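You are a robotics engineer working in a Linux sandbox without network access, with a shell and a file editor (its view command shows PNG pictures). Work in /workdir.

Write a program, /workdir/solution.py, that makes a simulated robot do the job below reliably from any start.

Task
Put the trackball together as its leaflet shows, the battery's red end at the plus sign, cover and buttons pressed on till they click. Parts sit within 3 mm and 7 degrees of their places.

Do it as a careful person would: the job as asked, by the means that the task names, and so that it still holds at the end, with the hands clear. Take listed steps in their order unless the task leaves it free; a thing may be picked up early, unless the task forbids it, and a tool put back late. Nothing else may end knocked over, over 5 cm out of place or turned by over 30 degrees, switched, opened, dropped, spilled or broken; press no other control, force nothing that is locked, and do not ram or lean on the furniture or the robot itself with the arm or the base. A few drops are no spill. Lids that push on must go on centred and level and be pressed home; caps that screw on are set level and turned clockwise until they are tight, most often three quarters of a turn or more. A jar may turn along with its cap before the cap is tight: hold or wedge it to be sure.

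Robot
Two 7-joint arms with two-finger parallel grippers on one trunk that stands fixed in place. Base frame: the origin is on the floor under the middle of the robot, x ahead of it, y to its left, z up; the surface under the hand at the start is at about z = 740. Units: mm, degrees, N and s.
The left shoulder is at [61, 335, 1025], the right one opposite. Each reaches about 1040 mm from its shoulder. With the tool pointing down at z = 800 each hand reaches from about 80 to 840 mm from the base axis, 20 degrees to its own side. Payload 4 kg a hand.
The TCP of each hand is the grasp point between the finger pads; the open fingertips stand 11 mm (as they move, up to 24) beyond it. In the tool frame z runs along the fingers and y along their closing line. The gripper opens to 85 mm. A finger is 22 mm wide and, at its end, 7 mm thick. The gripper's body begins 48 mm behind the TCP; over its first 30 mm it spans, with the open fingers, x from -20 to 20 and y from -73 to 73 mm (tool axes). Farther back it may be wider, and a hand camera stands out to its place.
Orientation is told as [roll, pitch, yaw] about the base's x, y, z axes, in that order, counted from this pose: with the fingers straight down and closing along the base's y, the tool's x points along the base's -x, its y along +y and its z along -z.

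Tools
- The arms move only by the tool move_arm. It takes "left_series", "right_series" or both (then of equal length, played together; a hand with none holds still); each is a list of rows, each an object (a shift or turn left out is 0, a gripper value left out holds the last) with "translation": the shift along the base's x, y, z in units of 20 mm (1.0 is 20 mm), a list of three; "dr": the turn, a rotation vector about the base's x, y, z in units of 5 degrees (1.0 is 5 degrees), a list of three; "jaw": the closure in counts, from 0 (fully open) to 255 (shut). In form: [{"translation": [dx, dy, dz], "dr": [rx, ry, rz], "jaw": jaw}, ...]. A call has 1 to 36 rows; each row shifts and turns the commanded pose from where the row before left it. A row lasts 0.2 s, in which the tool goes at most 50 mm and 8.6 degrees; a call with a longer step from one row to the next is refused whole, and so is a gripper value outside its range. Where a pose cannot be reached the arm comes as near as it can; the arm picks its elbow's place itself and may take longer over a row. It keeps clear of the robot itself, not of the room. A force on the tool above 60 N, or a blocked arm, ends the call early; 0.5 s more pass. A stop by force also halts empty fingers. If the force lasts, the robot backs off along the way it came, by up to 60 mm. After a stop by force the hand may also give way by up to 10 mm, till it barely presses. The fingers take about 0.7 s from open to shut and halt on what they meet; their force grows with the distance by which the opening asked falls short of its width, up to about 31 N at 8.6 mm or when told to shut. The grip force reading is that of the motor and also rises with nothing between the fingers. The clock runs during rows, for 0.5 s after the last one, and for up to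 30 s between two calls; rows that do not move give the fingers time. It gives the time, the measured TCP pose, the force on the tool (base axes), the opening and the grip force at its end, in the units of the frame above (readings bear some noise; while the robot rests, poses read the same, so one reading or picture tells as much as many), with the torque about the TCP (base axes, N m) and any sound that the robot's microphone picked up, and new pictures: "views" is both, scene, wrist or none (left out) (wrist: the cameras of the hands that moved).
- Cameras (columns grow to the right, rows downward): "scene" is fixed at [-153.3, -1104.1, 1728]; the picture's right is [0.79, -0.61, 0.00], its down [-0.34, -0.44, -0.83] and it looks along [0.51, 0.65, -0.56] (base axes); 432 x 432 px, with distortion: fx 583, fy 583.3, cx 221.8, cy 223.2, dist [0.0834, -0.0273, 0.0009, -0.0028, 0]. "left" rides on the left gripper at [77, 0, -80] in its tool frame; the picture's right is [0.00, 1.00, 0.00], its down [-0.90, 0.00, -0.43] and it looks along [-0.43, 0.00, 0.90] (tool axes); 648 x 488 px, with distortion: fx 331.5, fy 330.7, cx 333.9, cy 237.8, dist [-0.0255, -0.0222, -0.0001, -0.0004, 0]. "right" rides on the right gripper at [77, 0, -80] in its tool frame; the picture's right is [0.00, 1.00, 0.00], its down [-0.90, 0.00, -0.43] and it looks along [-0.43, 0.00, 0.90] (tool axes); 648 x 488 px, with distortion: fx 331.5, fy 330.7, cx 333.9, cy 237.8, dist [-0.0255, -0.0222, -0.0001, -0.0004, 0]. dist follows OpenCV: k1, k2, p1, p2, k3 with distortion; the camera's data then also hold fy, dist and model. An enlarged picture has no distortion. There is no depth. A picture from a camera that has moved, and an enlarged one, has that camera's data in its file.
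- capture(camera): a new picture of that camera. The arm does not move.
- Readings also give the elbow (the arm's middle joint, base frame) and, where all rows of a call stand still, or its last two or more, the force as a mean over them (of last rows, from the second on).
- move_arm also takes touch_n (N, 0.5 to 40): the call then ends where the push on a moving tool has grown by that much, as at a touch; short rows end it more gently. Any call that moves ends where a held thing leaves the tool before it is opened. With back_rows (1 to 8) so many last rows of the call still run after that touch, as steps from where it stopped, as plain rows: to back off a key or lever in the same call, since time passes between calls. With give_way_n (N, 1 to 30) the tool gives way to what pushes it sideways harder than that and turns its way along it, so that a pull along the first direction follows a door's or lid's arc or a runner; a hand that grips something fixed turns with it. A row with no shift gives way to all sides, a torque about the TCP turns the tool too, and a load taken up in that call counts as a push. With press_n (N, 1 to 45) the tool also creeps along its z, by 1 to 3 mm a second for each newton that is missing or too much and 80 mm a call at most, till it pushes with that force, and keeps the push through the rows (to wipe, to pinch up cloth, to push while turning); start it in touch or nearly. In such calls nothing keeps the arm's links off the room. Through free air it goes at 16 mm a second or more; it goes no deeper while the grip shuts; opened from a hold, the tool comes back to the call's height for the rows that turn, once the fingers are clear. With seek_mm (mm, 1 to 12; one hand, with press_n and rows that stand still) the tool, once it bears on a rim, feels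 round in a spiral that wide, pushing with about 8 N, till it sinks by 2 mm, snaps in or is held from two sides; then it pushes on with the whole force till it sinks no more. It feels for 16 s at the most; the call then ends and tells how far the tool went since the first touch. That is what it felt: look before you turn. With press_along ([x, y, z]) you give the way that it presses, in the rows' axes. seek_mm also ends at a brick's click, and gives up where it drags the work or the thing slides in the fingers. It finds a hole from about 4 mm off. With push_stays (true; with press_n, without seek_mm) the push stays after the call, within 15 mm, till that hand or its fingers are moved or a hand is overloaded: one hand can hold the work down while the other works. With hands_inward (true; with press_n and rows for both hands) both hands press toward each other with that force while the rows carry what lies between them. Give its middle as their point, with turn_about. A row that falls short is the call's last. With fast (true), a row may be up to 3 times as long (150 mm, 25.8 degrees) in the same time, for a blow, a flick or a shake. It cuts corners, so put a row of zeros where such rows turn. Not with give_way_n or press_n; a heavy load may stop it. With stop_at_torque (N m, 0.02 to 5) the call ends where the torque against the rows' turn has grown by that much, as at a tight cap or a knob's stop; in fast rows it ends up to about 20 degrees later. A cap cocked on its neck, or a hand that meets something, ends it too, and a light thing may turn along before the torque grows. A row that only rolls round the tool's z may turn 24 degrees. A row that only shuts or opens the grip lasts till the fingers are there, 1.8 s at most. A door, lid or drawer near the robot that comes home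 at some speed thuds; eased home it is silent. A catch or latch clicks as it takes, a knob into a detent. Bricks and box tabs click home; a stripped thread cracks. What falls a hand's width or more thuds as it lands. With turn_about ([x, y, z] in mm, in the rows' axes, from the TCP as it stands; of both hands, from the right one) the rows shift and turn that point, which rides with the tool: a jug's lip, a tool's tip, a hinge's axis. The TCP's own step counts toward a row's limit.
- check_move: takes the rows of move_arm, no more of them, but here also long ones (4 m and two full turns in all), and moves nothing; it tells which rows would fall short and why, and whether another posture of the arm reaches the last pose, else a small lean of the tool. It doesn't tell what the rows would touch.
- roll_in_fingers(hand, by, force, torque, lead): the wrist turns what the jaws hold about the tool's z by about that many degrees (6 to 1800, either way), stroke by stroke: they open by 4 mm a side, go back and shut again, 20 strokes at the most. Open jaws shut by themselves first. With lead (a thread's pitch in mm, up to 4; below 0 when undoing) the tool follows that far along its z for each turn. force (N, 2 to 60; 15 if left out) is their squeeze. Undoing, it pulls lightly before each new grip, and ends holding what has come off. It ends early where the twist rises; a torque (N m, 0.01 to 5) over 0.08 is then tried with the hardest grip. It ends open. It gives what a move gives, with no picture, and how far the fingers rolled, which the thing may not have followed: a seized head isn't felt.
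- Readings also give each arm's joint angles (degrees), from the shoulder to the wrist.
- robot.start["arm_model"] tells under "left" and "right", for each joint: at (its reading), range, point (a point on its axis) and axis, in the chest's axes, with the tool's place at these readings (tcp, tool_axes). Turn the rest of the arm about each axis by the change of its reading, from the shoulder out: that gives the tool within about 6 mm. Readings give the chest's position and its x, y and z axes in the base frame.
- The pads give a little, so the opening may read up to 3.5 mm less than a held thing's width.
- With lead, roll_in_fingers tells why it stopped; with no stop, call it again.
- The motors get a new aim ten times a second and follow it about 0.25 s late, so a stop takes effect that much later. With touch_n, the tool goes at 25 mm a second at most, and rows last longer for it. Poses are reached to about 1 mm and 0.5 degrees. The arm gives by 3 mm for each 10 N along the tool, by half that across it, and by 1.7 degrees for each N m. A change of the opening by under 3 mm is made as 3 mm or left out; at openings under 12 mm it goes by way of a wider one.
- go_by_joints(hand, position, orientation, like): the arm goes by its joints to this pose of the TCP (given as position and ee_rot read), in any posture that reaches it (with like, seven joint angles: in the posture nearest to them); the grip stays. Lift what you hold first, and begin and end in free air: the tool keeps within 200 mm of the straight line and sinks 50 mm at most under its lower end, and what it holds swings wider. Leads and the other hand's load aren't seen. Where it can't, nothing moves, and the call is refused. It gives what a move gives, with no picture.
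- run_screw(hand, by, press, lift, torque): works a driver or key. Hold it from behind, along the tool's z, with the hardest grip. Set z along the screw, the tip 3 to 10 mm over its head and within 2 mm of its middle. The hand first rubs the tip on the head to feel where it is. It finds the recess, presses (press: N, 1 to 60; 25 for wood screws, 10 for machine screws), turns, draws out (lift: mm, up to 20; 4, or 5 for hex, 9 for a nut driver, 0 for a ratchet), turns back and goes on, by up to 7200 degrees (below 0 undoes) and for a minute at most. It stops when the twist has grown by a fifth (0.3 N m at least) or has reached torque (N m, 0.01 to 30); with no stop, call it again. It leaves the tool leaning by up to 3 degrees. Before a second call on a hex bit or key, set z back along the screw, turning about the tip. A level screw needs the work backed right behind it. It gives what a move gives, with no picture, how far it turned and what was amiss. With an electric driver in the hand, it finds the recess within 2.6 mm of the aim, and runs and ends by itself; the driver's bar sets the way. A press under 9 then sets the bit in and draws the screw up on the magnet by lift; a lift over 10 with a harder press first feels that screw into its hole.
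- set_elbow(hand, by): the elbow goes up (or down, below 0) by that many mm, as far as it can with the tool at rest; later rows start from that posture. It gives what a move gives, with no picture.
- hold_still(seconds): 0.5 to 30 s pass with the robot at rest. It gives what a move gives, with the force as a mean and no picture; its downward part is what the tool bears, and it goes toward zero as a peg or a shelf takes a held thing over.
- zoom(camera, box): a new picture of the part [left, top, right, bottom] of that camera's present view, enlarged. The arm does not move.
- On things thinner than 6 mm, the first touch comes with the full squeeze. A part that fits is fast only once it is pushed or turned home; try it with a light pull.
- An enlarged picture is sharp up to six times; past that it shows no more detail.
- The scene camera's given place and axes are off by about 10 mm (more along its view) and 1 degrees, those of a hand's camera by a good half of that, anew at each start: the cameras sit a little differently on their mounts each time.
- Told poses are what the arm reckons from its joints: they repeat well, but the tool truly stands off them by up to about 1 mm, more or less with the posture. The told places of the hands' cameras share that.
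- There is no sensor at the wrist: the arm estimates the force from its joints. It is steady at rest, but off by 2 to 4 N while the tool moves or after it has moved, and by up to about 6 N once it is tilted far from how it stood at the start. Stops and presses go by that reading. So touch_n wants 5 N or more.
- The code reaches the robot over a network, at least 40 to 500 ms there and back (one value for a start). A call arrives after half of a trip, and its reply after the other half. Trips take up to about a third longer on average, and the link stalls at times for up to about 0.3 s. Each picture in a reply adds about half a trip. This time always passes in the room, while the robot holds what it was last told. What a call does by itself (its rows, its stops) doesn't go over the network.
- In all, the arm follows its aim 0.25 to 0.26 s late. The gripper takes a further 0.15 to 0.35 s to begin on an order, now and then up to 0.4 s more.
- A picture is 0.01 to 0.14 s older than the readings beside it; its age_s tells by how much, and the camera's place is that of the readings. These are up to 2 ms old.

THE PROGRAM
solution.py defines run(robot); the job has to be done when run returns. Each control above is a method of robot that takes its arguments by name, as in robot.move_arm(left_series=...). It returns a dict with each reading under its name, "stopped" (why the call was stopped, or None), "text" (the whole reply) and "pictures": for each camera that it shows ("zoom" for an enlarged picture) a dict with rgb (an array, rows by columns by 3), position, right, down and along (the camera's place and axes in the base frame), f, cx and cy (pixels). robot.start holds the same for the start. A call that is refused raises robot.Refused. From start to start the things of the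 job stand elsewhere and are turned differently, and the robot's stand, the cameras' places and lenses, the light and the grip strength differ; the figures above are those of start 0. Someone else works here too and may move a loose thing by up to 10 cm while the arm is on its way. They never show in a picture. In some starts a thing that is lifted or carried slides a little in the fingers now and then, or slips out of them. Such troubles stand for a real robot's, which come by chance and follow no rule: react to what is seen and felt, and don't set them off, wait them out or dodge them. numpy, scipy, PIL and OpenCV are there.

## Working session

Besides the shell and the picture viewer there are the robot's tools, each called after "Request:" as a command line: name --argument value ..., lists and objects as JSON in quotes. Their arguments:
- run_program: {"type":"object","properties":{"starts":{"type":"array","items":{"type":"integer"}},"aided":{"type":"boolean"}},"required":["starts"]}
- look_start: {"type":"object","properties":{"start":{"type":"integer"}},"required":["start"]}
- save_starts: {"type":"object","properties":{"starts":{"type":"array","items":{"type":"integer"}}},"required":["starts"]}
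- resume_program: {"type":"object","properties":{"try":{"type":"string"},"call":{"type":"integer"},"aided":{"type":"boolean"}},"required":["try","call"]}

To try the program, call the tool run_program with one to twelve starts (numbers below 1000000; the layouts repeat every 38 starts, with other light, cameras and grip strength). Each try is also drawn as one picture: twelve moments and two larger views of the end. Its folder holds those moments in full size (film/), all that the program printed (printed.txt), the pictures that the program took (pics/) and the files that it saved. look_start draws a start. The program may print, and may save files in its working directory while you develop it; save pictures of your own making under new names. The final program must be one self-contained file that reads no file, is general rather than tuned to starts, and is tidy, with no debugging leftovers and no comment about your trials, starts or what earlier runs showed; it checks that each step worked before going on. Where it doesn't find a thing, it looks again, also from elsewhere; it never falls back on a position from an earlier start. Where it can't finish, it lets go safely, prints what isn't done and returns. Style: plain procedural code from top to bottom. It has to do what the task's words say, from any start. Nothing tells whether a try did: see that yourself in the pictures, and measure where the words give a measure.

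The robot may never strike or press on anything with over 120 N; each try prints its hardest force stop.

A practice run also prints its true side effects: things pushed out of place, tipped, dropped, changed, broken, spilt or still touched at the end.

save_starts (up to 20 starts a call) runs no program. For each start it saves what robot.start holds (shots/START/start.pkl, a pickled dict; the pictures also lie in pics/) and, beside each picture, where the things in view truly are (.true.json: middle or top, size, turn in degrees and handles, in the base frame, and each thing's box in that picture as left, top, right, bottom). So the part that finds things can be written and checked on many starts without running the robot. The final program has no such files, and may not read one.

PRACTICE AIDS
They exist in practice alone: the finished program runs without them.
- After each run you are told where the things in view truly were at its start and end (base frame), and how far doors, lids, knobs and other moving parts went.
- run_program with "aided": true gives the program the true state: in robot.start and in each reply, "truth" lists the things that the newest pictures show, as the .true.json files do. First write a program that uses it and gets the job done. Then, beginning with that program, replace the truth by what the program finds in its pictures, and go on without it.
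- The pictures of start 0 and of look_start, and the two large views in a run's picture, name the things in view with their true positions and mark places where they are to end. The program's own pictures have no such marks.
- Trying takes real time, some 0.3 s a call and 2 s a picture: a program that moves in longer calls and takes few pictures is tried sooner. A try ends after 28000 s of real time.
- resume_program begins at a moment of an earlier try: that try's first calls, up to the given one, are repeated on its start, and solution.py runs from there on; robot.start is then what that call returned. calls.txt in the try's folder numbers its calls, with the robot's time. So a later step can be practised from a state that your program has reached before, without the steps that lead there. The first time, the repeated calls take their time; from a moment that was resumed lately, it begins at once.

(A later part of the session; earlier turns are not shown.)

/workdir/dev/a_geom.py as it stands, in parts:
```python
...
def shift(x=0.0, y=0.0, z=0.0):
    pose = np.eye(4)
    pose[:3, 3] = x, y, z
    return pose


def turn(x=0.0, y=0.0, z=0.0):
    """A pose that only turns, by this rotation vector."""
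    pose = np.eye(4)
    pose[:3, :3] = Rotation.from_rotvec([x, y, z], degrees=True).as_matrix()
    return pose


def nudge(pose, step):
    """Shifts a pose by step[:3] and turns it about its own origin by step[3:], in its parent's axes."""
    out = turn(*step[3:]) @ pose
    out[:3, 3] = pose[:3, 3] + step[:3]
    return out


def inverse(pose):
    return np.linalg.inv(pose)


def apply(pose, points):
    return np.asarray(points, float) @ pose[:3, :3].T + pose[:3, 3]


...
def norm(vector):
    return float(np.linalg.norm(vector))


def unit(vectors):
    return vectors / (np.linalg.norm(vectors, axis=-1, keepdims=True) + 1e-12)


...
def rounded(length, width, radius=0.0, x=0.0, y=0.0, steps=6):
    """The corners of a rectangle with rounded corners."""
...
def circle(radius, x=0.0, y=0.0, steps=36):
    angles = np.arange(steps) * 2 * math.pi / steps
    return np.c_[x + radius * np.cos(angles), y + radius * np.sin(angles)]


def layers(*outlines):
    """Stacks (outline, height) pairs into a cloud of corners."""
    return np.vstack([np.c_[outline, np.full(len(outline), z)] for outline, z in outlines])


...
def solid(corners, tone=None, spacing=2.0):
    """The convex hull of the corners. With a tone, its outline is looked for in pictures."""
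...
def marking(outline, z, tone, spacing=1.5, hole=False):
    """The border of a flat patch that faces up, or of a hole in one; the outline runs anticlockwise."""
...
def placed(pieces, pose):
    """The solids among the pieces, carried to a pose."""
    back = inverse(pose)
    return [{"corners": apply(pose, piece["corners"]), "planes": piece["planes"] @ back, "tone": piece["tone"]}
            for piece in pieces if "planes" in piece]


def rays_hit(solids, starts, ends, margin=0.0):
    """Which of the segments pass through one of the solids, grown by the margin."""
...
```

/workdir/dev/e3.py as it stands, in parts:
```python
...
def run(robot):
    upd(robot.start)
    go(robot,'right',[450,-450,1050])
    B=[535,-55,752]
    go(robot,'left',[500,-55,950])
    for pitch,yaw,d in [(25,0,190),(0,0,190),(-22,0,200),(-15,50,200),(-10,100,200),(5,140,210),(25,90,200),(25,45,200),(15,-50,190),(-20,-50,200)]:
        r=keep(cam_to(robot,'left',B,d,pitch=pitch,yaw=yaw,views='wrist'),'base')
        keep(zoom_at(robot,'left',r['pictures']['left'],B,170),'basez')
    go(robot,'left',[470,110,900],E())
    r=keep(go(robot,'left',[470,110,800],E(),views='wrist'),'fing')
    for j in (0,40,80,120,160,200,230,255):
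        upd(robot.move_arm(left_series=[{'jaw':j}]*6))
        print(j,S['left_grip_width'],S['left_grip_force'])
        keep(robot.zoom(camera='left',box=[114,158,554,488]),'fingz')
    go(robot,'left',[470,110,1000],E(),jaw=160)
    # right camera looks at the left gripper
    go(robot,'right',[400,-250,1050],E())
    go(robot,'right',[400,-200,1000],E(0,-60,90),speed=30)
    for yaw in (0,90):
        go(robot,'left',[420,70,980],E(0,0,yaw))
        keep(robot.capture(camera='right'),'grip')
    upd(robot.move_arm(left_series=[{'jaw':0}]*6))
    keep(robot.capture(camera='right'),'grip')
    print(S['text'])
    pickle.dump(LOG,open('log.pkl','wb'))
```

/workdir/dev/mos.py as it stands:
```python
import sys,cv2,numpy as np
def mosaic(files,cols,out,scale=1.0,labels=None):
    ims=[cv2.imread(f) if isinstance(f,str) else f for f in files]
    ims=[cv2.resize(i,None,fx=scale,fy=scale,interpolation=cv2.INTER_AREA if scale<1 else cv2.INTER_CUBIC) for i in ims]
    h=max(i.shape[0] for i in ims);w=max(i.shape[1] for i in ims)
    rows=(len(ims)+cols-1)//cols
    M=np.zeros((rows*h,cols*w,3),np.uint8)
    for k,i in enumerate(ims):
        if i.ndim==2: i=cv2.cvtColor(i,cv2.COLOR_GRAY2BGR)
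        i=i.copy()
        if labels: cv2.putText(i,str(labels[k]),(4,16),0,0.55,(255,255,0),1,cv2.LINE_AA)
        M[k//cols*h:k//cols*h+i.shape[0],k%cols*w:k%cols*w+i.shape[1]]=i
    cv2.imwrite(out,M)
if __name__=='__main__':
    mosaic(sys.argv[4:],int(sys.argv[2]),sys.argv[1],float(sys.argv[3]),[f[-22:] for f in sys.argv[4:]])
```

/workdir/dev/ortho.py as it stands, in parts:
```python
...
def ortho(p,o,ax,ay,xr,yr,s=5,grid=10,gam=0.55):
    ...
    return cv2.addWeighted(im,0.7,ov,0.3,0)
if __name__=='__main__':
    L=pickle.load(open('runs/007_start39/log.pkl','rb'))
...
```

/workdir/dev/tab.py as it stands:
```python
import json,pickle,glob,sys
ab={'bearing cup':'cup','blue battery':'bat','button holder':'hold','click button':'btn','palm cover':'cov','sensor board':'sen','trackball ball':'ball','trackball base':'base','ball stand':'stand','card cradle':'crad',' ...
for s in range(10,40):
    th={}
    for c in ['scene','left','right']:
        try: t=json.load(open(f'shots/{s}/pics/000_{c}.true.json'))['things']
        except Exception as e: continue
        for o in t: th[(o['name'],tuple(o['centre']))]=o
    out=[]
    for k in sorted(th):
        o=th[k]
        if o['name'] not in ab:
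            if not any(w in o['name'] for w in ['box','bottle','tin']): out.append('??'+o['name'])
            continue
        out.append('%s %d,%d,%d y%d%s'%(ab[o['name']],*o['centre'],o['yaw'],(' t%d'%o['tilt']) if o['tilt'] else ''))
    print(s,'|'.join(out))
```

View /tmp/m.png

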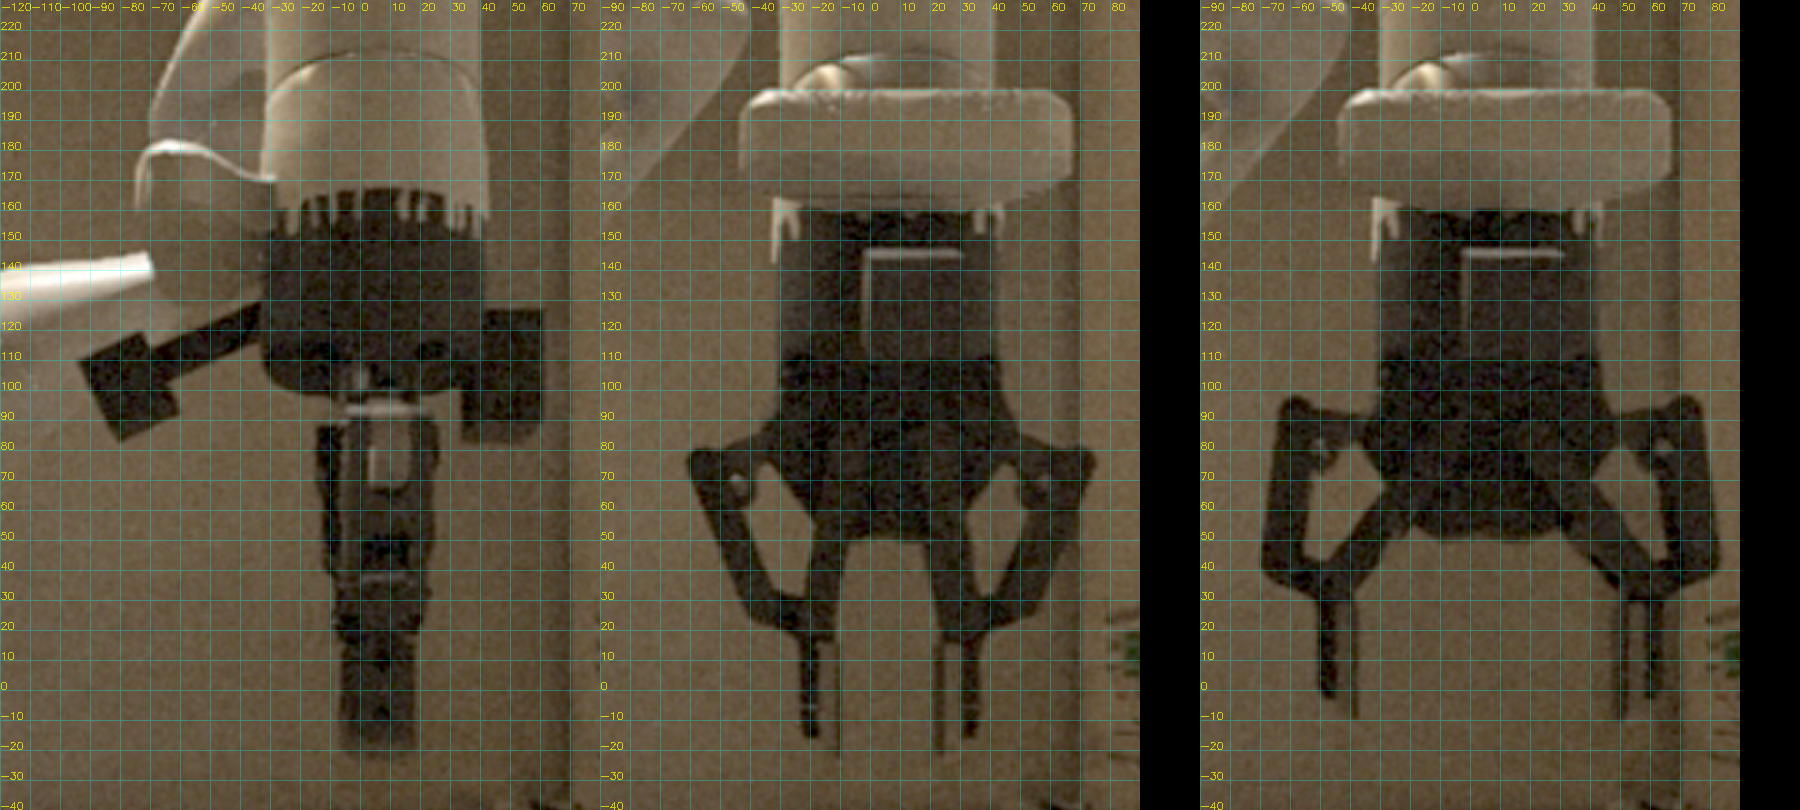

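```bash
cd /workdir
cat > dev/c_see.py <<'E'
# ---------------------------------------------------------------------------
# Pictures, and fitting shapes to the edges in them
# ---------------------------------------------------------------------------

CAMERA_ON_TOOL = shift(77, 0, -80) @ turn(y=-25.5) @ turn(z=90)

# For each tone: the weights of log red, green and blue that rise on a thing of that
# colour, and the least rise that counts as its edge.
TONES = {"dark": ([-0.6, -0.6, 0.2], 0.25), "light": ([0.3, 0.3, 0.4], 0.25), "white": ([-0.8, 0.0, 1.0], 0.10),
         "red": ([1.0, -1.0, 0.0], 0.25), "orange": ([1.0, -0.5, -0.5], 0.20), "green": ([-1.0, 1.0, 0.0], 0.15),
         "blue": ([-1.0, 0.0, 1.0], 0.30), "brown": ([1.0, -1.3, 0.0], 0.10)}


def make_view(picture, hand, width):
    """A hand camera's picture, with the told poses of camera and tool and the opening of the fingers."""
    camera = np.eye(4)
    axes = np.array([picture["right"], picture["down"], picture["along"]], float).T
    camera[:3, :3] = Rotation.from_matrix(axes).as_matrix()
    camera[:3, 3] = picture["position"]
    return {"hand": hand, "rgb": np.ascontiguousarray(picture["rgb"]), "width": width,
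            "tool": camera @ inverse(CAMERA_ON_TOOL),
            "focal": np.array([picture["f"], picture.get("fy", picture["f"])], float),
            "centre": np.array([picture["cx"], picture["cy"]], float),
            "dist": np.array(picture.get("dist", np.zeros(5)), float)}


def camera_pose(view, mounts):
    return view["tool"] @ nudge(CAMERA_ON_TOOL, mounts[view["hand"]])


def project(view, points):
    """Pixels of points that are given in the camera's frame."""
    flat = np.clip(points[..., :2] / np.maximum(points[..., 2:], 1.0), -1.4, 1.4)
    x, y = flat[..., 0], flat[..., 1]
    k1, k2, p1, p2, k3 = view["dist"]
    r2 = x * x + y * y
    gain = 1 + r2 * (k1 + r2 * (k2 + r2 * k3))
    bent = np.stack([x * gain + 2 * p1 * x * y + p2 * (r2 + 2 * x * x),
                     y * gain + 2 * p2 * x * y + p1 * (r2 + 2 * y * y)], axis=-1)
    return bent * view["focal"] + view["centre"]


def in_picture(view, pixels, border=2.0):
    height, width = view["rgb"].shape[:2]
    return ((pixels >= border) & (pixels <= [width - 1 - border, height - 1 - border])).all(axis=-1)


def sample(image, pixels):
    """The image's values at a two-dimensional array of pixels."""
    pixels = pixels.astype(np.float32)
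    return cv2.remap(image, pixels[..., 0], pixels[..., 1], cv2.INTER_LINEAR, borderMode=cv2.BORDER_REPLICATE)


def outline_in_view(view, camera, pieces, pose, blockers):
    """The points of a thing's outline that a view shows: place, pixel, outward normal, px per mm and tone."""
    eye = apply(inverse(pose), camera[:3, 3])
    to_camera = inverse(camera) @ pose
    edges, tones = [np.zeros((0, 12))], []
    for piece in pieces:
        towards = eye - piece["edges"][:, :3]
        facing = [(piece["edges"][:, k:k + 3] * towards).sum(axis=1) > 0 for k in (6, 9)]
        edges.append(piece["edges"][facing[0] != facing[1] if "planes" in piece else facing[0]])
        tones += [piece["tone"]] * len(edges[-1])
    edges, tones = np.vstack(edges), np.array(tones, str)
    points, towards = edges[:, :3], unit(eye - edges[:, :3])
    outward = unit(np.cross(edges[:, 3:6], towards))
    outward *= np.sign((outward * (edges[:, 6:9] + edges[:, 9:12])).sum(axis=1))[:, None]
    local = apply(to_camera, points)
    pixels = project(view, local)
    along = project(view, apply(to_camera, points + 0.1 * edges[:, 3:6])) - pixels
    normals = unit(np.c_[along[:, 1], -along[:, 0]])
    normals *= np.sign(((project(view, apply(to_camera, points + outward)) - pixels) * normals).sum(axis=1))[:, None]
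    scale = view["focal"][0] / np.maximum(local[:, 2], 1.0)
    keep = in_picture(view, pixels, 4.0) & (local[:, 2] > 30) & (np.linalg.norm(along, axis=1) > 0.03 * scale)
    beside = points + 0.5 * outward
    for piece in pieces:
        if "planes" in piece:
            same = (tones == piece["tone"])[keep, None]
            keep[keep] = ~rays_hit([piece], (beside + towards * 0.6)[keep] - 80 * same * towards[keep], eye, -0.1)
    keep[keep] = ~rays_hit(blockers, apply(pose, points + 2.0 * towards)[keep], camera[:3, 3], 0.7)
    return {"points": points[keep], "pixels": pixels[keep], "normals": normals[keep], "scale": scale[keep],
            "tones": tones[keep]}


def find_edges(view, outline, reach):
    """Looks along each outline normal, up to reach mm, for the step in its tone. Gives offsets (px) and weights."""
    count = len(outline["pixels"])
    if not count:
        return np.zeros(0), np.zeros(0)
    if "smooth" not in view:
        view["smooth"] = cv2.GaussianBlur(view["rgb"].astype(np.float32), (0, 0), 0.7)
    half = 12
    spacing = np.maximum(reach * outline["scale"] / half, 0.45)
    along = np.arange(-half - 4, half + 5) * spacing[:, None]
    normals = outline["normals"]
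    line = outline["pixels"][:, None] + along[..., None] * normals[:, None]
    tangent = (np.c_[-normals[:, 1], normals[:, 0]] * np.clip(0.3 * outline["scale"], 0.5, 2.0)[:, None])[:, None]
    colours = np.mean([sample(view["smooth"], line + k * tangent) for k in (-2, -1, 0, 1, 2)], axis=0)
    weights = np.array([TONES[tone][0] for tone in outline["tones"]])
    least = np.array([TONES[tone][1] for tone in outline["tones"]])
    level = (np.log(colours + 8.0) * weights[:, None]).sum(axis=2)
    drop = (level[:, :-8] + level[:, 1:-7] + level[:, 2:-6] - level[:, 6:-2] - level[:, 7:-1] - level[:, 8:]) / 3
    sharp = level[:, 3:-5] - level[:, 5:-3]
    distance = abs(along[:, 4:-4]) / np.maximum(reach * outline["scale"], 2.0)[:, None]
    merit = np.minimum(drop, 4 * least[:, None]) + 0.8 * sharp
    best = np.argmax(np.where(distance <= 1, merit * (1 - 0.3 * distance ** 2), -9), axis=1)
    rows = np.arange(count)
    # The edge lies where the colour is half way between those of its two sides.
    window = colours[rows[:, None], best[:, None] + np.arange(9)]
    inside, outside = window[:, :2].mean(axis=1), window[:, -2:].mean(axis=1)
    contrast = inside - outside
    share = ((window - outside[:, None]) * contrast[:, None]).sum(axis=2) / ((contrast ** 2).sum(axis=1) + 1e-6)[:, None]
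    offsets = (best - half + np.clip(share, 0, 1).sum(axis=1) - 4.5) * spacing
    return offsets, np.clip(drop[rows, best] / least - 0.6, 0, 1)


def fit(terms, start, sigma, reaches):
    """Finds the parameters that lay outlines onto the edges in pictures.

    A term is (view, pieces, poses, blockers), where poses(parameters) gives the camera's and the thing's pose.
    Gives the parameters, their covariance, and for each term the number of outline points in view and of those
    that lie on an edge.
    """
    start, sigma = np.array(start, float), np.array(sigma, float)
    params, counts, stiffness = start.copy(), [], np.eye(len(start))
    for reach in reaches:
        slopes, misses, weights, sizes, scales = [], [], [], [], []
        for view, pieces, poses, blockers in terms:
            camera, pose = poses(params)
            outline = outline_in_view(view, camera, pieces, pose, blockers)
            offsets, found = find_edges(view, outline, reach)
            columns = []
            for delta in np.eye(len(params)) * 0.01:
                camera, pose = poses(params + delta)
                moved = project(view, apply(inverse(camera) @ pose, outline["points"])) - outline["pixels"]
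                columns.append((moved * outline["normals"]).sum(axis=1) / outline["scale"] / 0.01)
            slopes.append(np.array(columns).T * sigma)
            misses.append(offsets / outline["scale"])
            weights.append(found)
            scales.append(outline["scale"])
            sizes.append(len(found))
        slopes, misses, weights, scales = np.vstack(slopes), *map(np.concatenate, (misses, weights, scales))
        noise = np.maximum(0.15 + 0.35 / scales, 0.2 * reach)
        step = np.zeros(len(params))
        for slack in (4.0, 2.5, 1.5, 1.0, 1.0):
            trust = weights / (1 + ((misses - slopes @ step) / (slack * noise)) ** 2) ** 2 / (2 * noise) ** 2
            stiffness = slopes.T @ (slopes * trust[:, None]) + np.eye(len(params))
            step = np.linalg.solve(stiffness, slopes.T @ (trust * misses) - (params - start) / sigma)
        params = params + step * sigma
        on_edge = (weights > 0.2) & (abs(misses - slopes @ step) < 2 * noise)
        counts = [(len(part), int(part.sum())) for part in np.split(on_edge, np.cumsum(sizes)[:-1])]
    return params, np.linalg.inv(stiffness) * np.outer(sigma, sigma), np.array(counts)


E
cat > dev/dbg.py <<'E'
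import sys,pickle,os
sys.path.insert(0,'/workdir/dev')
from mos import mosaic
import numpy as np, cv2
np.set_printoptions(precision=2,suppress=True,linewidth=170)
def load(*names):
    g={'__name__':'sol'}
    for n in names: exec(compile(open(f'/workdir/dev/{n}.py').read(),n,'exec'),g)
    return g
def gam(rgb,g=0.6): return (255*(rgb[...,::-1]/255.)**g).astype('uint8').copy()
def overlay(G,view,items,reach=1.0,z=2,crop=True,size=None):
    im=cv2.resize(gam(view['rgb']),None,fx=z,fy=z,interpolation=cv2.INTER_CUBIC);allp=[]
    for camera,pieces,pose,bl in items:
        o=G['outline_in_view'](view,camera,pieces,pose,bl)
        off,w=G['find_edges'](view,o,reach)
        for p,n,d,k,s in zip(o['pixels'],o['normals'],off,w,o['scale']):
            q=(p+0.5)*z-0.5;allp.append(q)
            c=(0,0,255) if k<0.2 else (0,255,0) if abs(d/s)<2*(0.15+0.35/s) else (0,255,255)
            cv2.circle(im,(int(q[0]*8),int(q[1]*8)),9,c,-1,cv2.LINE_AA,3)
    if crop and allp:
        a=np.array(allp);lo=np.maximum(a.min(0)-25,0).astype(int);hi=(a.max(0)+25).astype(int)
        im=im[lo[1]:hi[1],lo[0]:hi[0]]
    if size:
        k=min(size/im.shape[1],size/im.shape[0]);im=cv2.resize(im,None,fx=k,fy=k,interpolation=cv2.INTER_AREA)
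    return im
E
cat > dev/meas1.py <<'E'
from dbg import *
G=load('a_geom','c_see');globals().update({k:v for k,v in G.items() if k[0]!='_'})
from scipy.optimize import least_squares
L=pickle.load(open('/workdir/runs/007_start39/log.pkl','rb'))
V=[make_view(e['pic'],'left',e['S']['left_grip_width']) for e in L if e['tag']=='basez']
VF=[make_view(e['pic'],'left',e['S']['left_grip_width']) for e in L if e['tag']=='fingz']
def tip(w): return math.sqrt(57.5**2-(w/2-5.7)**2)-33
def fingerblock(w):
    t=tip(w);o=[]
    for s in(1,-1):
        o.append(solid(box(-11,11,w/2,w/2+14,t-40,t)*[1,s,1]))
        o.append(solid(np.vstack([box(-15,15,w/2,w/2+32,t-46,t-38),box(-20,20,0,72,-90,-48)])*[1,s,1]))
    return o
names=dict(mx=0,my=0,mz=0,rx=0,ry=0,rz=0,x=535,y=-55,z=740,yaw=-83,th=9,R=14,ch=1,px=46.5,py=-44,pl=10,pw=2,sx=31,sy=-44.5,sz=25,sl=26,sw=3.5,pinx=17,piny=25,pinr=2,pinh=15,pint=17,pinr2=1,
   tipz=0,padw=11,padt=7,pady=0)
keys=list(names);x=np.array([names[k] for k in keys],float)
x[:6]=[-7.8*0.43-0.8*0,0,0,0,0,0]
def model(q):
    pl=solid(layers((rounded(128,136,q['R']),1.5),(rounded(128,136,q['R']),q['th']-q['ch']),(rounded(128-2*q['ch'],136-2*q['ch'],q['R']-q['ch']),q['th'])),'dark',3.1)
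    a,b=q['pl']/2,q['pw']/2
    plus=marking(np.array([[a,-b],[a,b],[b,b],[b,a],[-b,a],[-b,b],[-a,b],[-a,-b],[-b,-b],[-b,-a],[b,-a],[b,-b]])+[q['px'],q['py']],q['th'],'light',1.3)
    st=marking(rounded(q['sw'],q['sl'],0,q['sx'],q['sy']),q['sz'],'red',1.7)
    pins=[solid(layers((circle(q['pinr'],s*q['pinx'],q['piny'],16),q['th']),(circle(q['pinr'],s*q['pinx'],q['piny'],16),q['pinh']),(circle(q['pinr2'],s*q['pinx'],q['piny'],16),q['pint'])),'light',1.3) for s in(1,-1)]
    return [pl,plus,st]+pins
def pads(q,w):
    t=tip(w)+q['tipz']
    return [solid(box(-q['padw'],q['padw'],w/2+q['pady'],w/2+q['padt'],t-37.5,t)*[1,s,1],'dark',1.7) for s in(1,-1)]
def padblock(w):
    t=tip(w)
    return [solid(box(-12,12,w/2+5,w/2+30,t-60,t-7)*[1,s,1]) for s in(1,-1)]+[solid(box(-20,20,-70,70,-90,t-30))]
def scene(x):
    q=dict(zip(keys,x));M={'left':x[:6]};m=model(q);pose=shift(q['x'],q['y'],q['z'])@turn(z=q['yaw'])
    T=[(v,camera_pose(v,M),m,pose,placed(fingerblock(v['width']),v['tool'])) for v in V]
    T+=[(v,camera_pose(v,M),pads(q,v['width']),v['tool'],placed(padblock(v['width']),v['tool'])) for v in VF[:6]]
    return T
def solve(scene,x,free,reaches,keys,prior=None):
    from scipy.spatial import cKDTree
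    for reach in reaches:
        T=scene(x);D=[]
        for v,c,m,p,b in T:
            o=outline_in_view(v,c,m,p,b);off,w=find_edges(v,o,reach);D.append((o,off,w))
        J=[]
        for k in free:
            y=x.copy();y[keys.index(k)]+=0.02;col=[]
            for (v,c,m,p,b),(v0,c0,m0,p0,b0),(o,off,w) in zip(scene(y),T,D):
                e=np.vstack([a['edges'] for a in m])[:,:3]
                if len(o['points'])==0: col.append(np.zeros(0));continue
                pts=e[cKDTree(e).query(o['points'])[1]];pts=np.where(np.linalg.norm(pts-o['points'],axis=1)[:,None]<0.06,pts,o['points'])
                col.append(((project(v,apply(inverse(c)@p,pts))-o['pixels'])*o['normals']).sum(1)/o['scale']/0.02)
            J.append(np.concatenate(col))
        J=np.array(J).T;r=np.concatenate([off/o['scale'] for o,off,w in D]);w=np.concatenate([w for o,off,w in D])
        s=np.zeros(len(free));sg=max(0.2,reach*0.25)
        for it in range(8):
            ww=w/(1+((r-J@s)/(sg*(3 if it<3 else 1)))**2)**2
            s=np.linalg.solve(J.T@(J*ww[:,None])+np.eye(len(s))*0.1,J.T@(ww*r))
        for k,d in zip(free,s): x[keys.index(k)]+=d
        print(reach,len(r),'med',np.median(abs((r-J@s)[w>0.2])).round(3),np.mean(w>0.2).round(2))
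    print({k:round(float(v),2) for k,v in zip(keys,x)})
    return x
if __name__=='__main__':
    c=turn(0,0,0);x[:3]=CAMERA_ON_TOOL[:3,:3]@[0.8,5.3,7.8];x[3:6]=-CAMERA_ON_TOOL[:3,:3]@[-0.23,0.45,-0.73]
    x=solve(scene,x,keys[:8]+['yaw'],[5,4,3,2],keys)
    x=solve(scene,x,[k for k in keys if k not in('z','tipz','ch')],[2,1.5,1,0.7,0.7],keys)
    x=solve(scene,x,[k for k in keys if k not in('ch',)],[0.7,0.7],keys)
    pickle.dump(dict(zip(keys,x)),open('/tmp/q.pkl','wb'))
    T=scene(x)
    mosaic([overlay(G,T[i][0],[T[i][1:]],size=560) for i in (0,3,9,10,12,15)],3,'/tmp/m.png')
E
cd dev; time python3 meas1.py
```

```text
5 2691 med 0.319 0.99
4 2707 med 0.309 0.98
3 2705 med 0.288 0.97
2 2704 med 0.261 0.96
{'mx': -4.9, 'my': -0.3, 'mz': 4.94, 'rx': 0.22, 'ry': -0.68, 'rz': -0.08, 'x': 534.18, 'y': -55.78, 'z': 740.0, 'yaw': -82.48, 'th': 9.0, 'R': 14.0, 'ch': 1.0, 'px': 46.5, 'py': -44.0, 'pl': 10.0, 'pw': 2.0, 'sx': 31.0, 'sy': -44.5, 'sz': 25.0, 'sl': 26.0, 'sw': 3.5, 'pinx': 17.0, 'piny': 25.0, 'pinr': 2.0, 'pinh': 15.0, 'pint': 17.0, 'pinr2': 1.0, 'tipz': 0.0, 'padw': 11.0, 'padt': 7.0, 'pady': 0.0}
2 2700 med 0.138 0.96
1.5 2614 med 0.123 0.97
1 2611 med 0.108 0.97
0.7 2611 med 0.097 0.96
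0.7 2613 med 0.098 0.96
{'mx': -6.45, 'my': 0.1, 'mz': 4.56, 'rx': 0.33, 'ry': -0.24, 'rz': -0.12, 'x': 533.88, 'y': -55.82, 'z': 740.0, 'yaw': -82.47, 'th': 8.75, 'R': 14.98, 'ch': 1.0, 'px': 46.39, 'py': -42.39, 'pl': 9.34, 'pw': 2.25, 'sx': 30.48, 'sy': -43.1, 'sz': 25.74, 'sl': 24.85, 'sw': 4.52, 'pinx': 17.1, 'piny': 26.17, 'pinr': 2.0, 'pinh': 14.18, 'pint': 16.41, 'pinr2': 0.83, 'tipz': 0.0, 'padw': 8.12, 'padt': 8.09, 'pady': 0.51}
0.7 2613 med 0.095 0.96
0.7 2615 med 0.095 0.96
{'mx': -6.44, 'my': 0.08, 'mz': 4.51, 'rx': 0.32, 'ry': -0.24, 'rz': -0.11, 'x': 533.88, 'y': -55.82, 'z': 740.73, 'yaw': -82.48, 'th': 8.07, 'R': 14.97, 'ch': 1.0, 'px': 46.39, 'py': -42.38, 'pl': 9.33, 'pw': 2.25, 'sx': 30.5, 'sy': -43.09, 'sz': 25.05, 'sl': 24.86, 'sw': 4.52, 'pinx': 17.09, 'piny': 26.17, 'pinr': 2.0, 'pinh': 13.59, 'pint': 15.79, 'pinr2': 0.73, 'tipz': -1.31, 'padw': 8.95, 'padt': 8.09, 'pady': 0.15}
real	0m13.108s
user	0m13.697s
sys	0m0.236s
```

View /tmp/m.png

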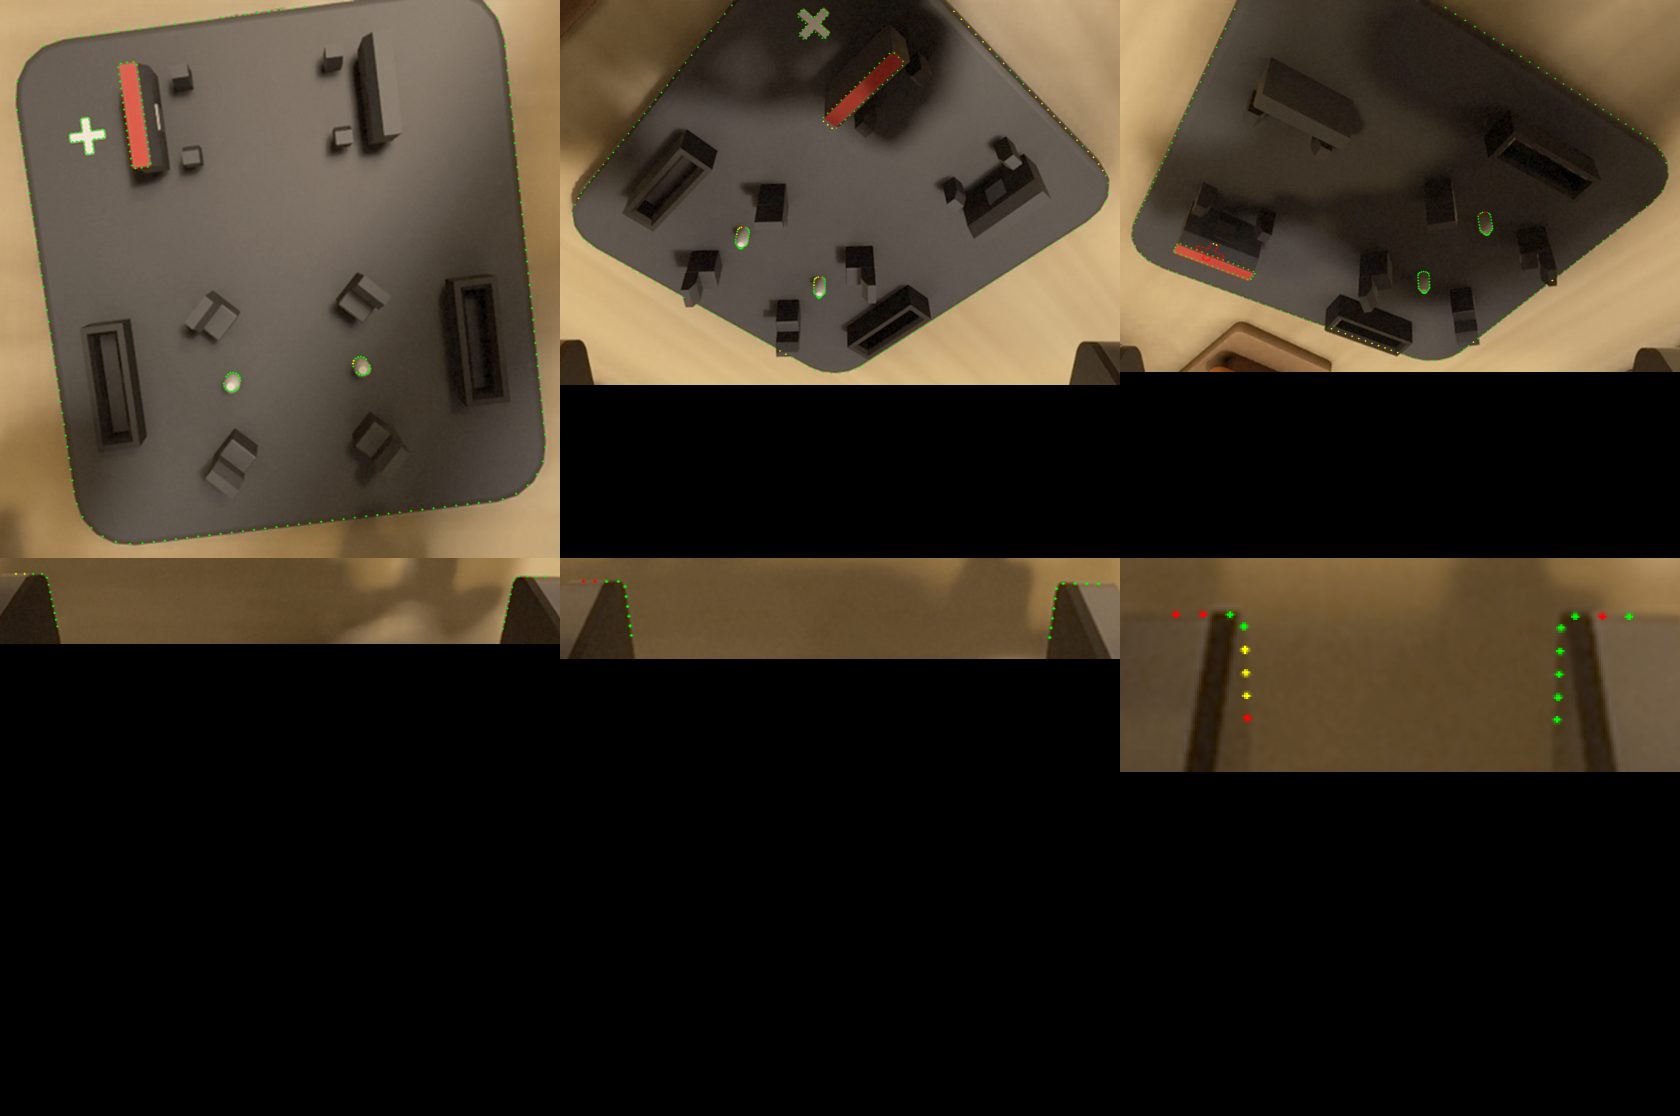

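```bash
cd /workdir/dev; cat >> dbg.py <<'E'
def orth(G,v,cam,o,ax,ay,xr,yr,s=5,grid=10,g=0.55,gain=None):
    xs=np.arange(xr[0],xr[1],1/s);ys=np.arange(yr[1],yr[0],-1/s)
    X,Y=np.meshgrid(xs,ys)
    P=np.array(o)+X[...,None]*np.array(ax)+Y[...,None]*np.array(ay)
    uv=G['project'](v,G['apply'](G['inverse'](cam),P)).astype('float32')
    im=cv2.remap(gam(v['rgb'],g),uv[...,0],uv[...,1],cv2.INTER_CUBIC)
    if gain: im=np.clip((im.astype(float)-np.percentile(im,1))*gain,0,255).astype('uint8')
    ov=im.copy()
    for x in range(int(np.ceil(xr[0]/grid))*grid,int(xr[1]),grid):
        u=int(round((x-xr[0])*s));cv2.line(ov,(u,0),(u,im.shape[0]),(255,255,0),1);cv2.putText(im,str(x),(u+1,10),0,0.4,(0,255,255),1)
    for y in range(int(np.ceil(yr[0]/grid))*grid,int(yr[1]),grid):
        u=int(round((yr[1]-y)*s));cv2.line(ov,(0,u),(im.shape[1],u),(255,255,0),1);cv2.putText(im,str(y),(0,u-1),0,0.4,(0,255,255),1)
    return cv2.addWeighted(im,0.75,ov,0.25,0)
def wire(G,v,cam,pieces,pose,z=2,g=0.55,gain=None,col=(0,255,0)):
    im=cv2.resize(gam(v['rgb'],g),None,fx=z,fy=z,interpolation=cv2.INTER_CUBIC)
    if gain: im=np.clip((im.astype(float)-np.percentile(im,1))*gain,0,255).astype('uint8')
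    eye=G['apply'](G['inverse'](pose),cam[:3,3]);sol=[p for p in pieces if 'planes' in p]
    for p in pieces:
        e=p['edges'];to=G['unit'](eye-e[:,:3]);f1=(e[:,6:9]*to).sum(1)>0;f2=(e[:,9:]*to).sum(1)>0
        k=(f1!=f2)|(f1&f2&((e[:,6:9]*e[:,9:]).sum(1)<0.93));k&=~G['rays_hit'](sol,e[:,:3]+to*0.3,eye,-0.1)
        for q in G['project'](v,G['apply'](G['inverse'](cam)@pose,e[k,:3])):
            q=(q+0.5)*z-0.5;cv2.circle(im,(int(q[0]*8),int(q[1]*8)),5,col,-1,cv2.LINE_AA,3)
    return im
E
cat > m2.py <<'E'
from meas1 import *
q=pickle.load(open('/tmp/q.pkl','rb'));M={'left':np.array([q[k] for k in keys[:6]])}
o=[]
for v,s in((VF[0],1),(VF[0],-1),(VF[2],1)):
    cam=inverse(v['tool'])@camera_pose(v,M);w=v['width']
    o.append(orth(G,v,cam,[0,s*w/2,tip(w)],[1,0,0],[0,0,1],(-16,16),(-42,5),11,5))
for v,s in((VF[0],1),(VF[7],1)):
    cam=inverse(v['tool'])@camera_pose(v,M);w=v['width']
    o.append(orth(G,v,cam,[11,s*w/2,tip(w)],[0,s,0],[0,0,1],(-8,24),(-42,5),11,5))
mosaic(o,5,'/tmp/m.png')
pose=shift(q['x'],q['y'],q['z'])@turn(z=q['yaw'])
def base():
    P=[]
    for s in(1,-1):
        P.append(solid(box(46,58,4,38,8,18)*[s,1,1],'dark',1))
        P.append(solid(np.vstack([box(26,33,-55.5,-30.5,8,22),box(28.3,33,-55.5,-30.5,22,25)])*[s,1,1],'dark',1))
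        for t in(1,-1):
            P.append(solid(box(18,22,8,12,8,15)*[s,t,1]+[0,-43,0],'dark',1))
    for a in(45,135,225,315):
        T=shift(0,26,0)@turn(z=a)
        P.append(solid(apply(T,box(20,31,-4,4,8,19)),'dark',1))
        P.append(solid(apply(T,np.vstack([box(26.5,31,-4,4,19,25),box(29,31,-4,4,25,29)])),'dark',1))
    return P
mosaic([wire(G,V[i],camera_pose(V[i],M),base(),pose,1.4,gain=2.2) for i in (0,4,5,6)],2,'/tmp/m2.png')
E
python3 m2.py
```

```text
(no output)
```

View /tmp/m.png

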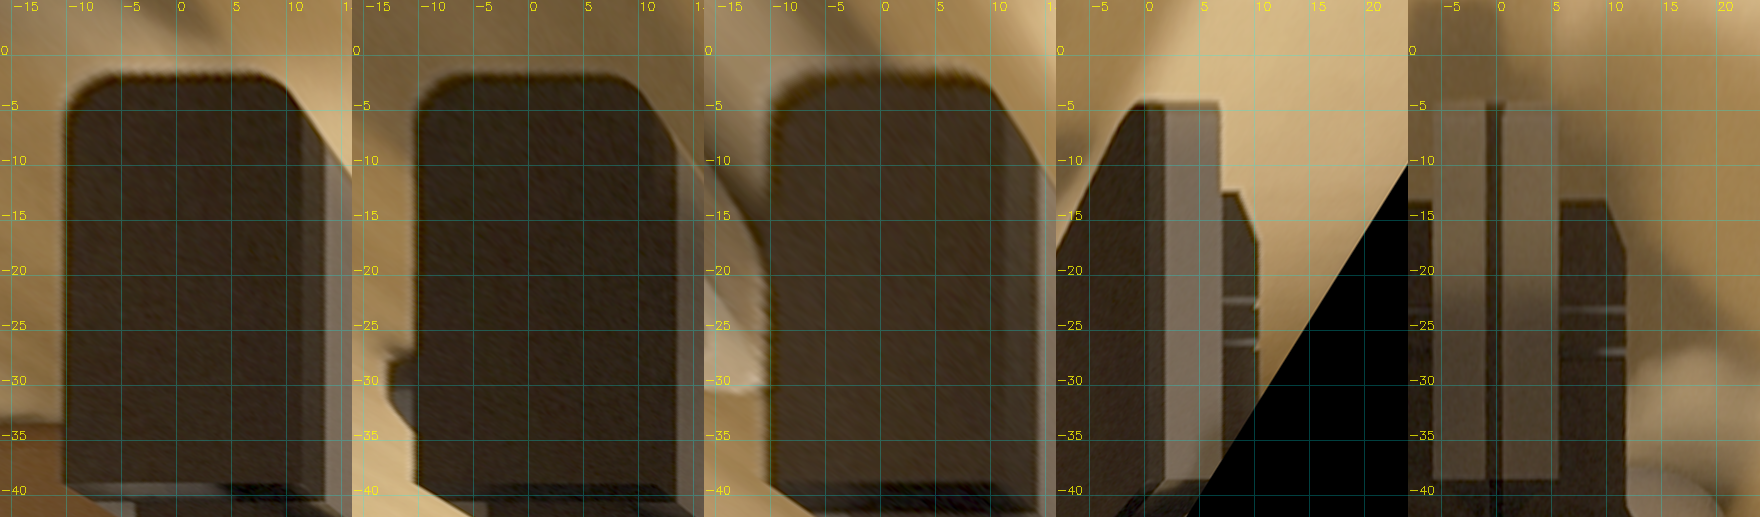

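View /tmp/m2.png

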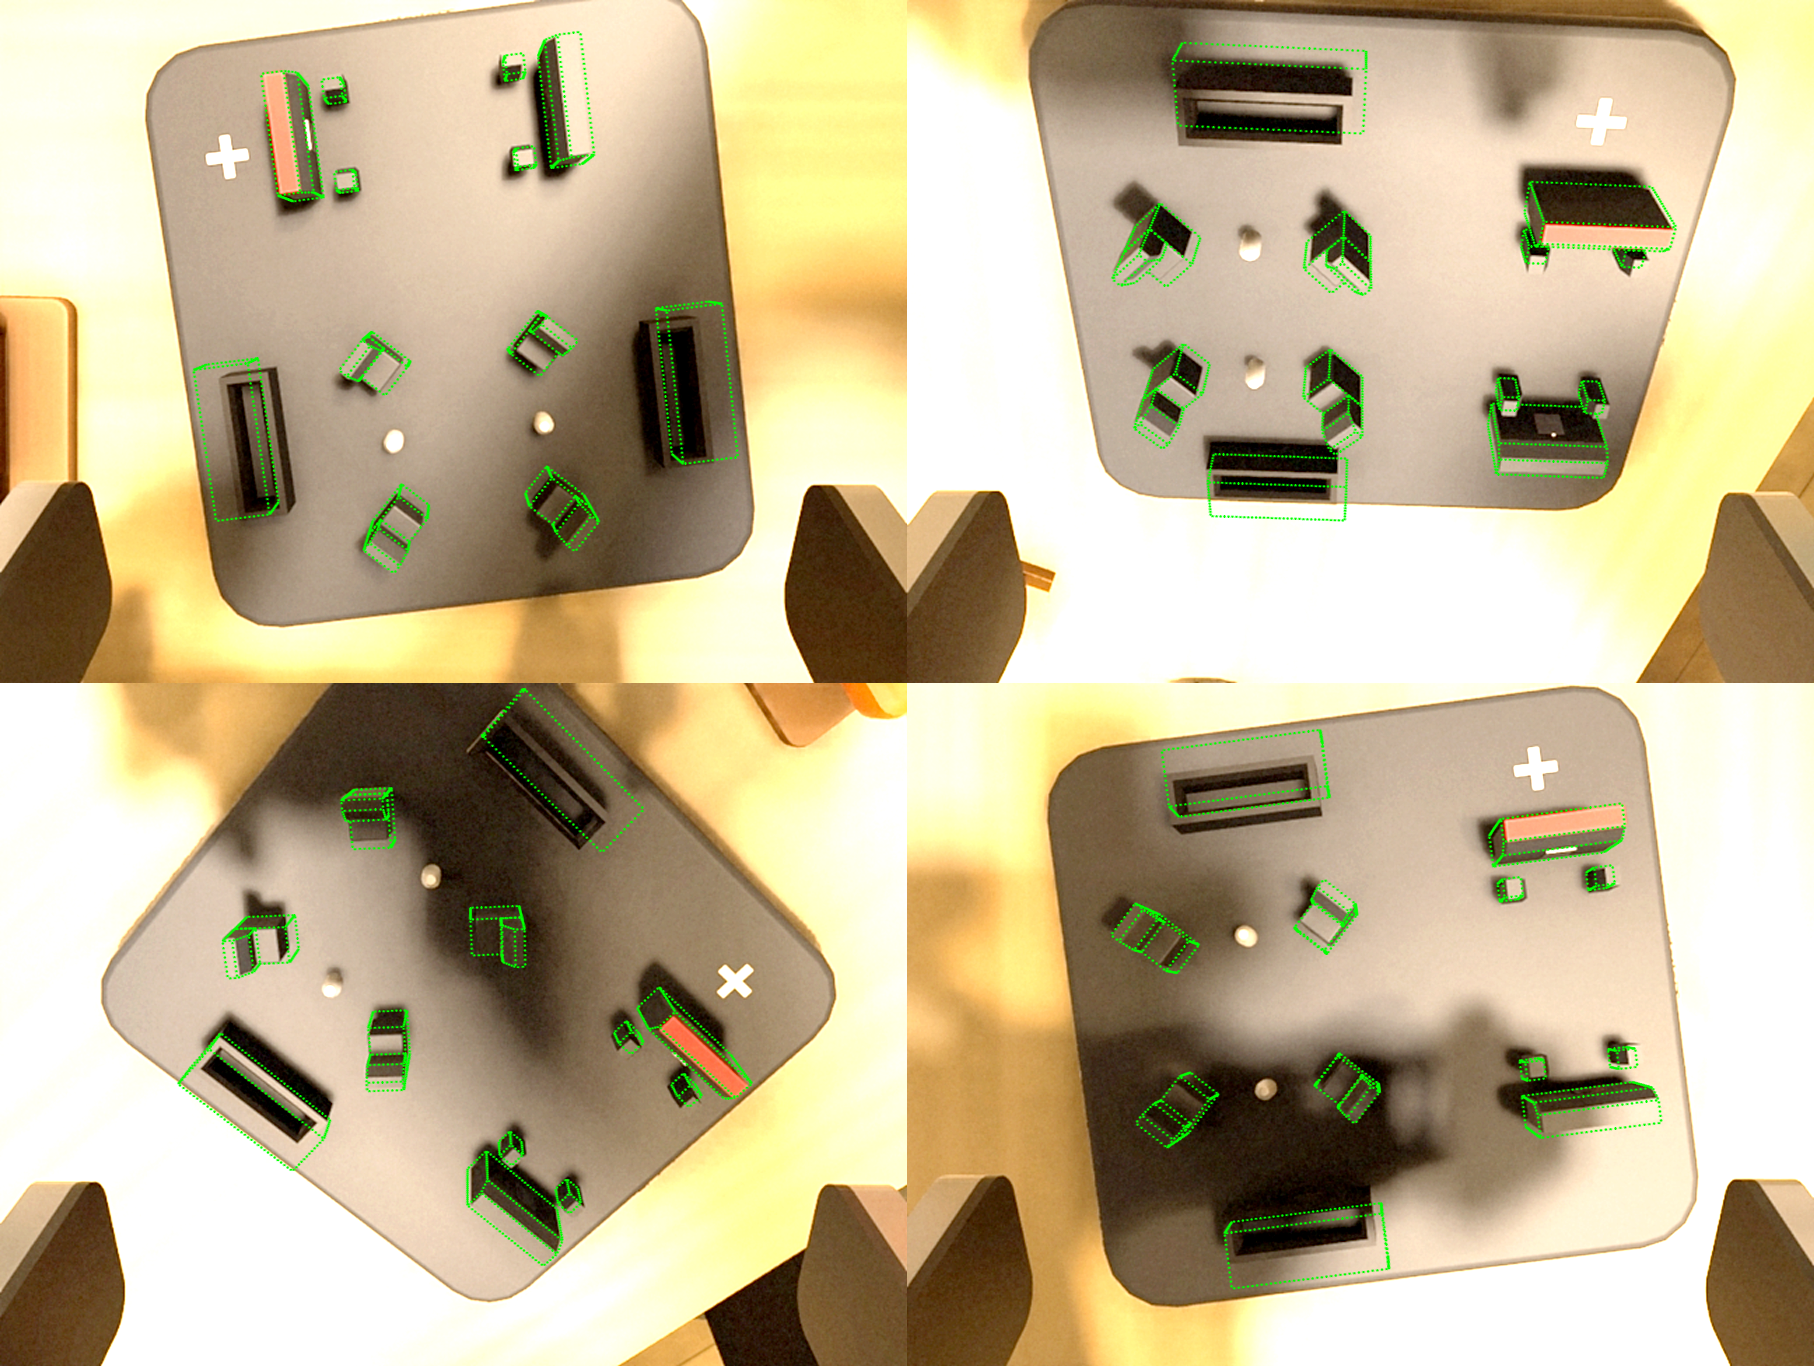

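```bash
cd /workdir/dev; cat > m3.py <<'E'
from meas1 import *
q=pickle.load(open('/tmp/q.pkl','rb'));M={'left':np.array([q[k] for k in keys[:6]])}
pose=shift(q['x'],q['y'],q['z'])@turn(z=q['yaw'])
o=[]
for s in (1,-1):
  for i in (0,4,6,7,2,5):
    v=V[i];cam=inverse(pose)@camera_pose(v,M)
    o.append(orth(G,v,cam,[0,0,18],[1,0,0],[0,1,0],(s*48-12,s*48+12),(0,44),10,5,gain=2.2))
mosaic(o,6,'/tmp/m.png')
E
python3 m3.py
```

```text
(no output)
```

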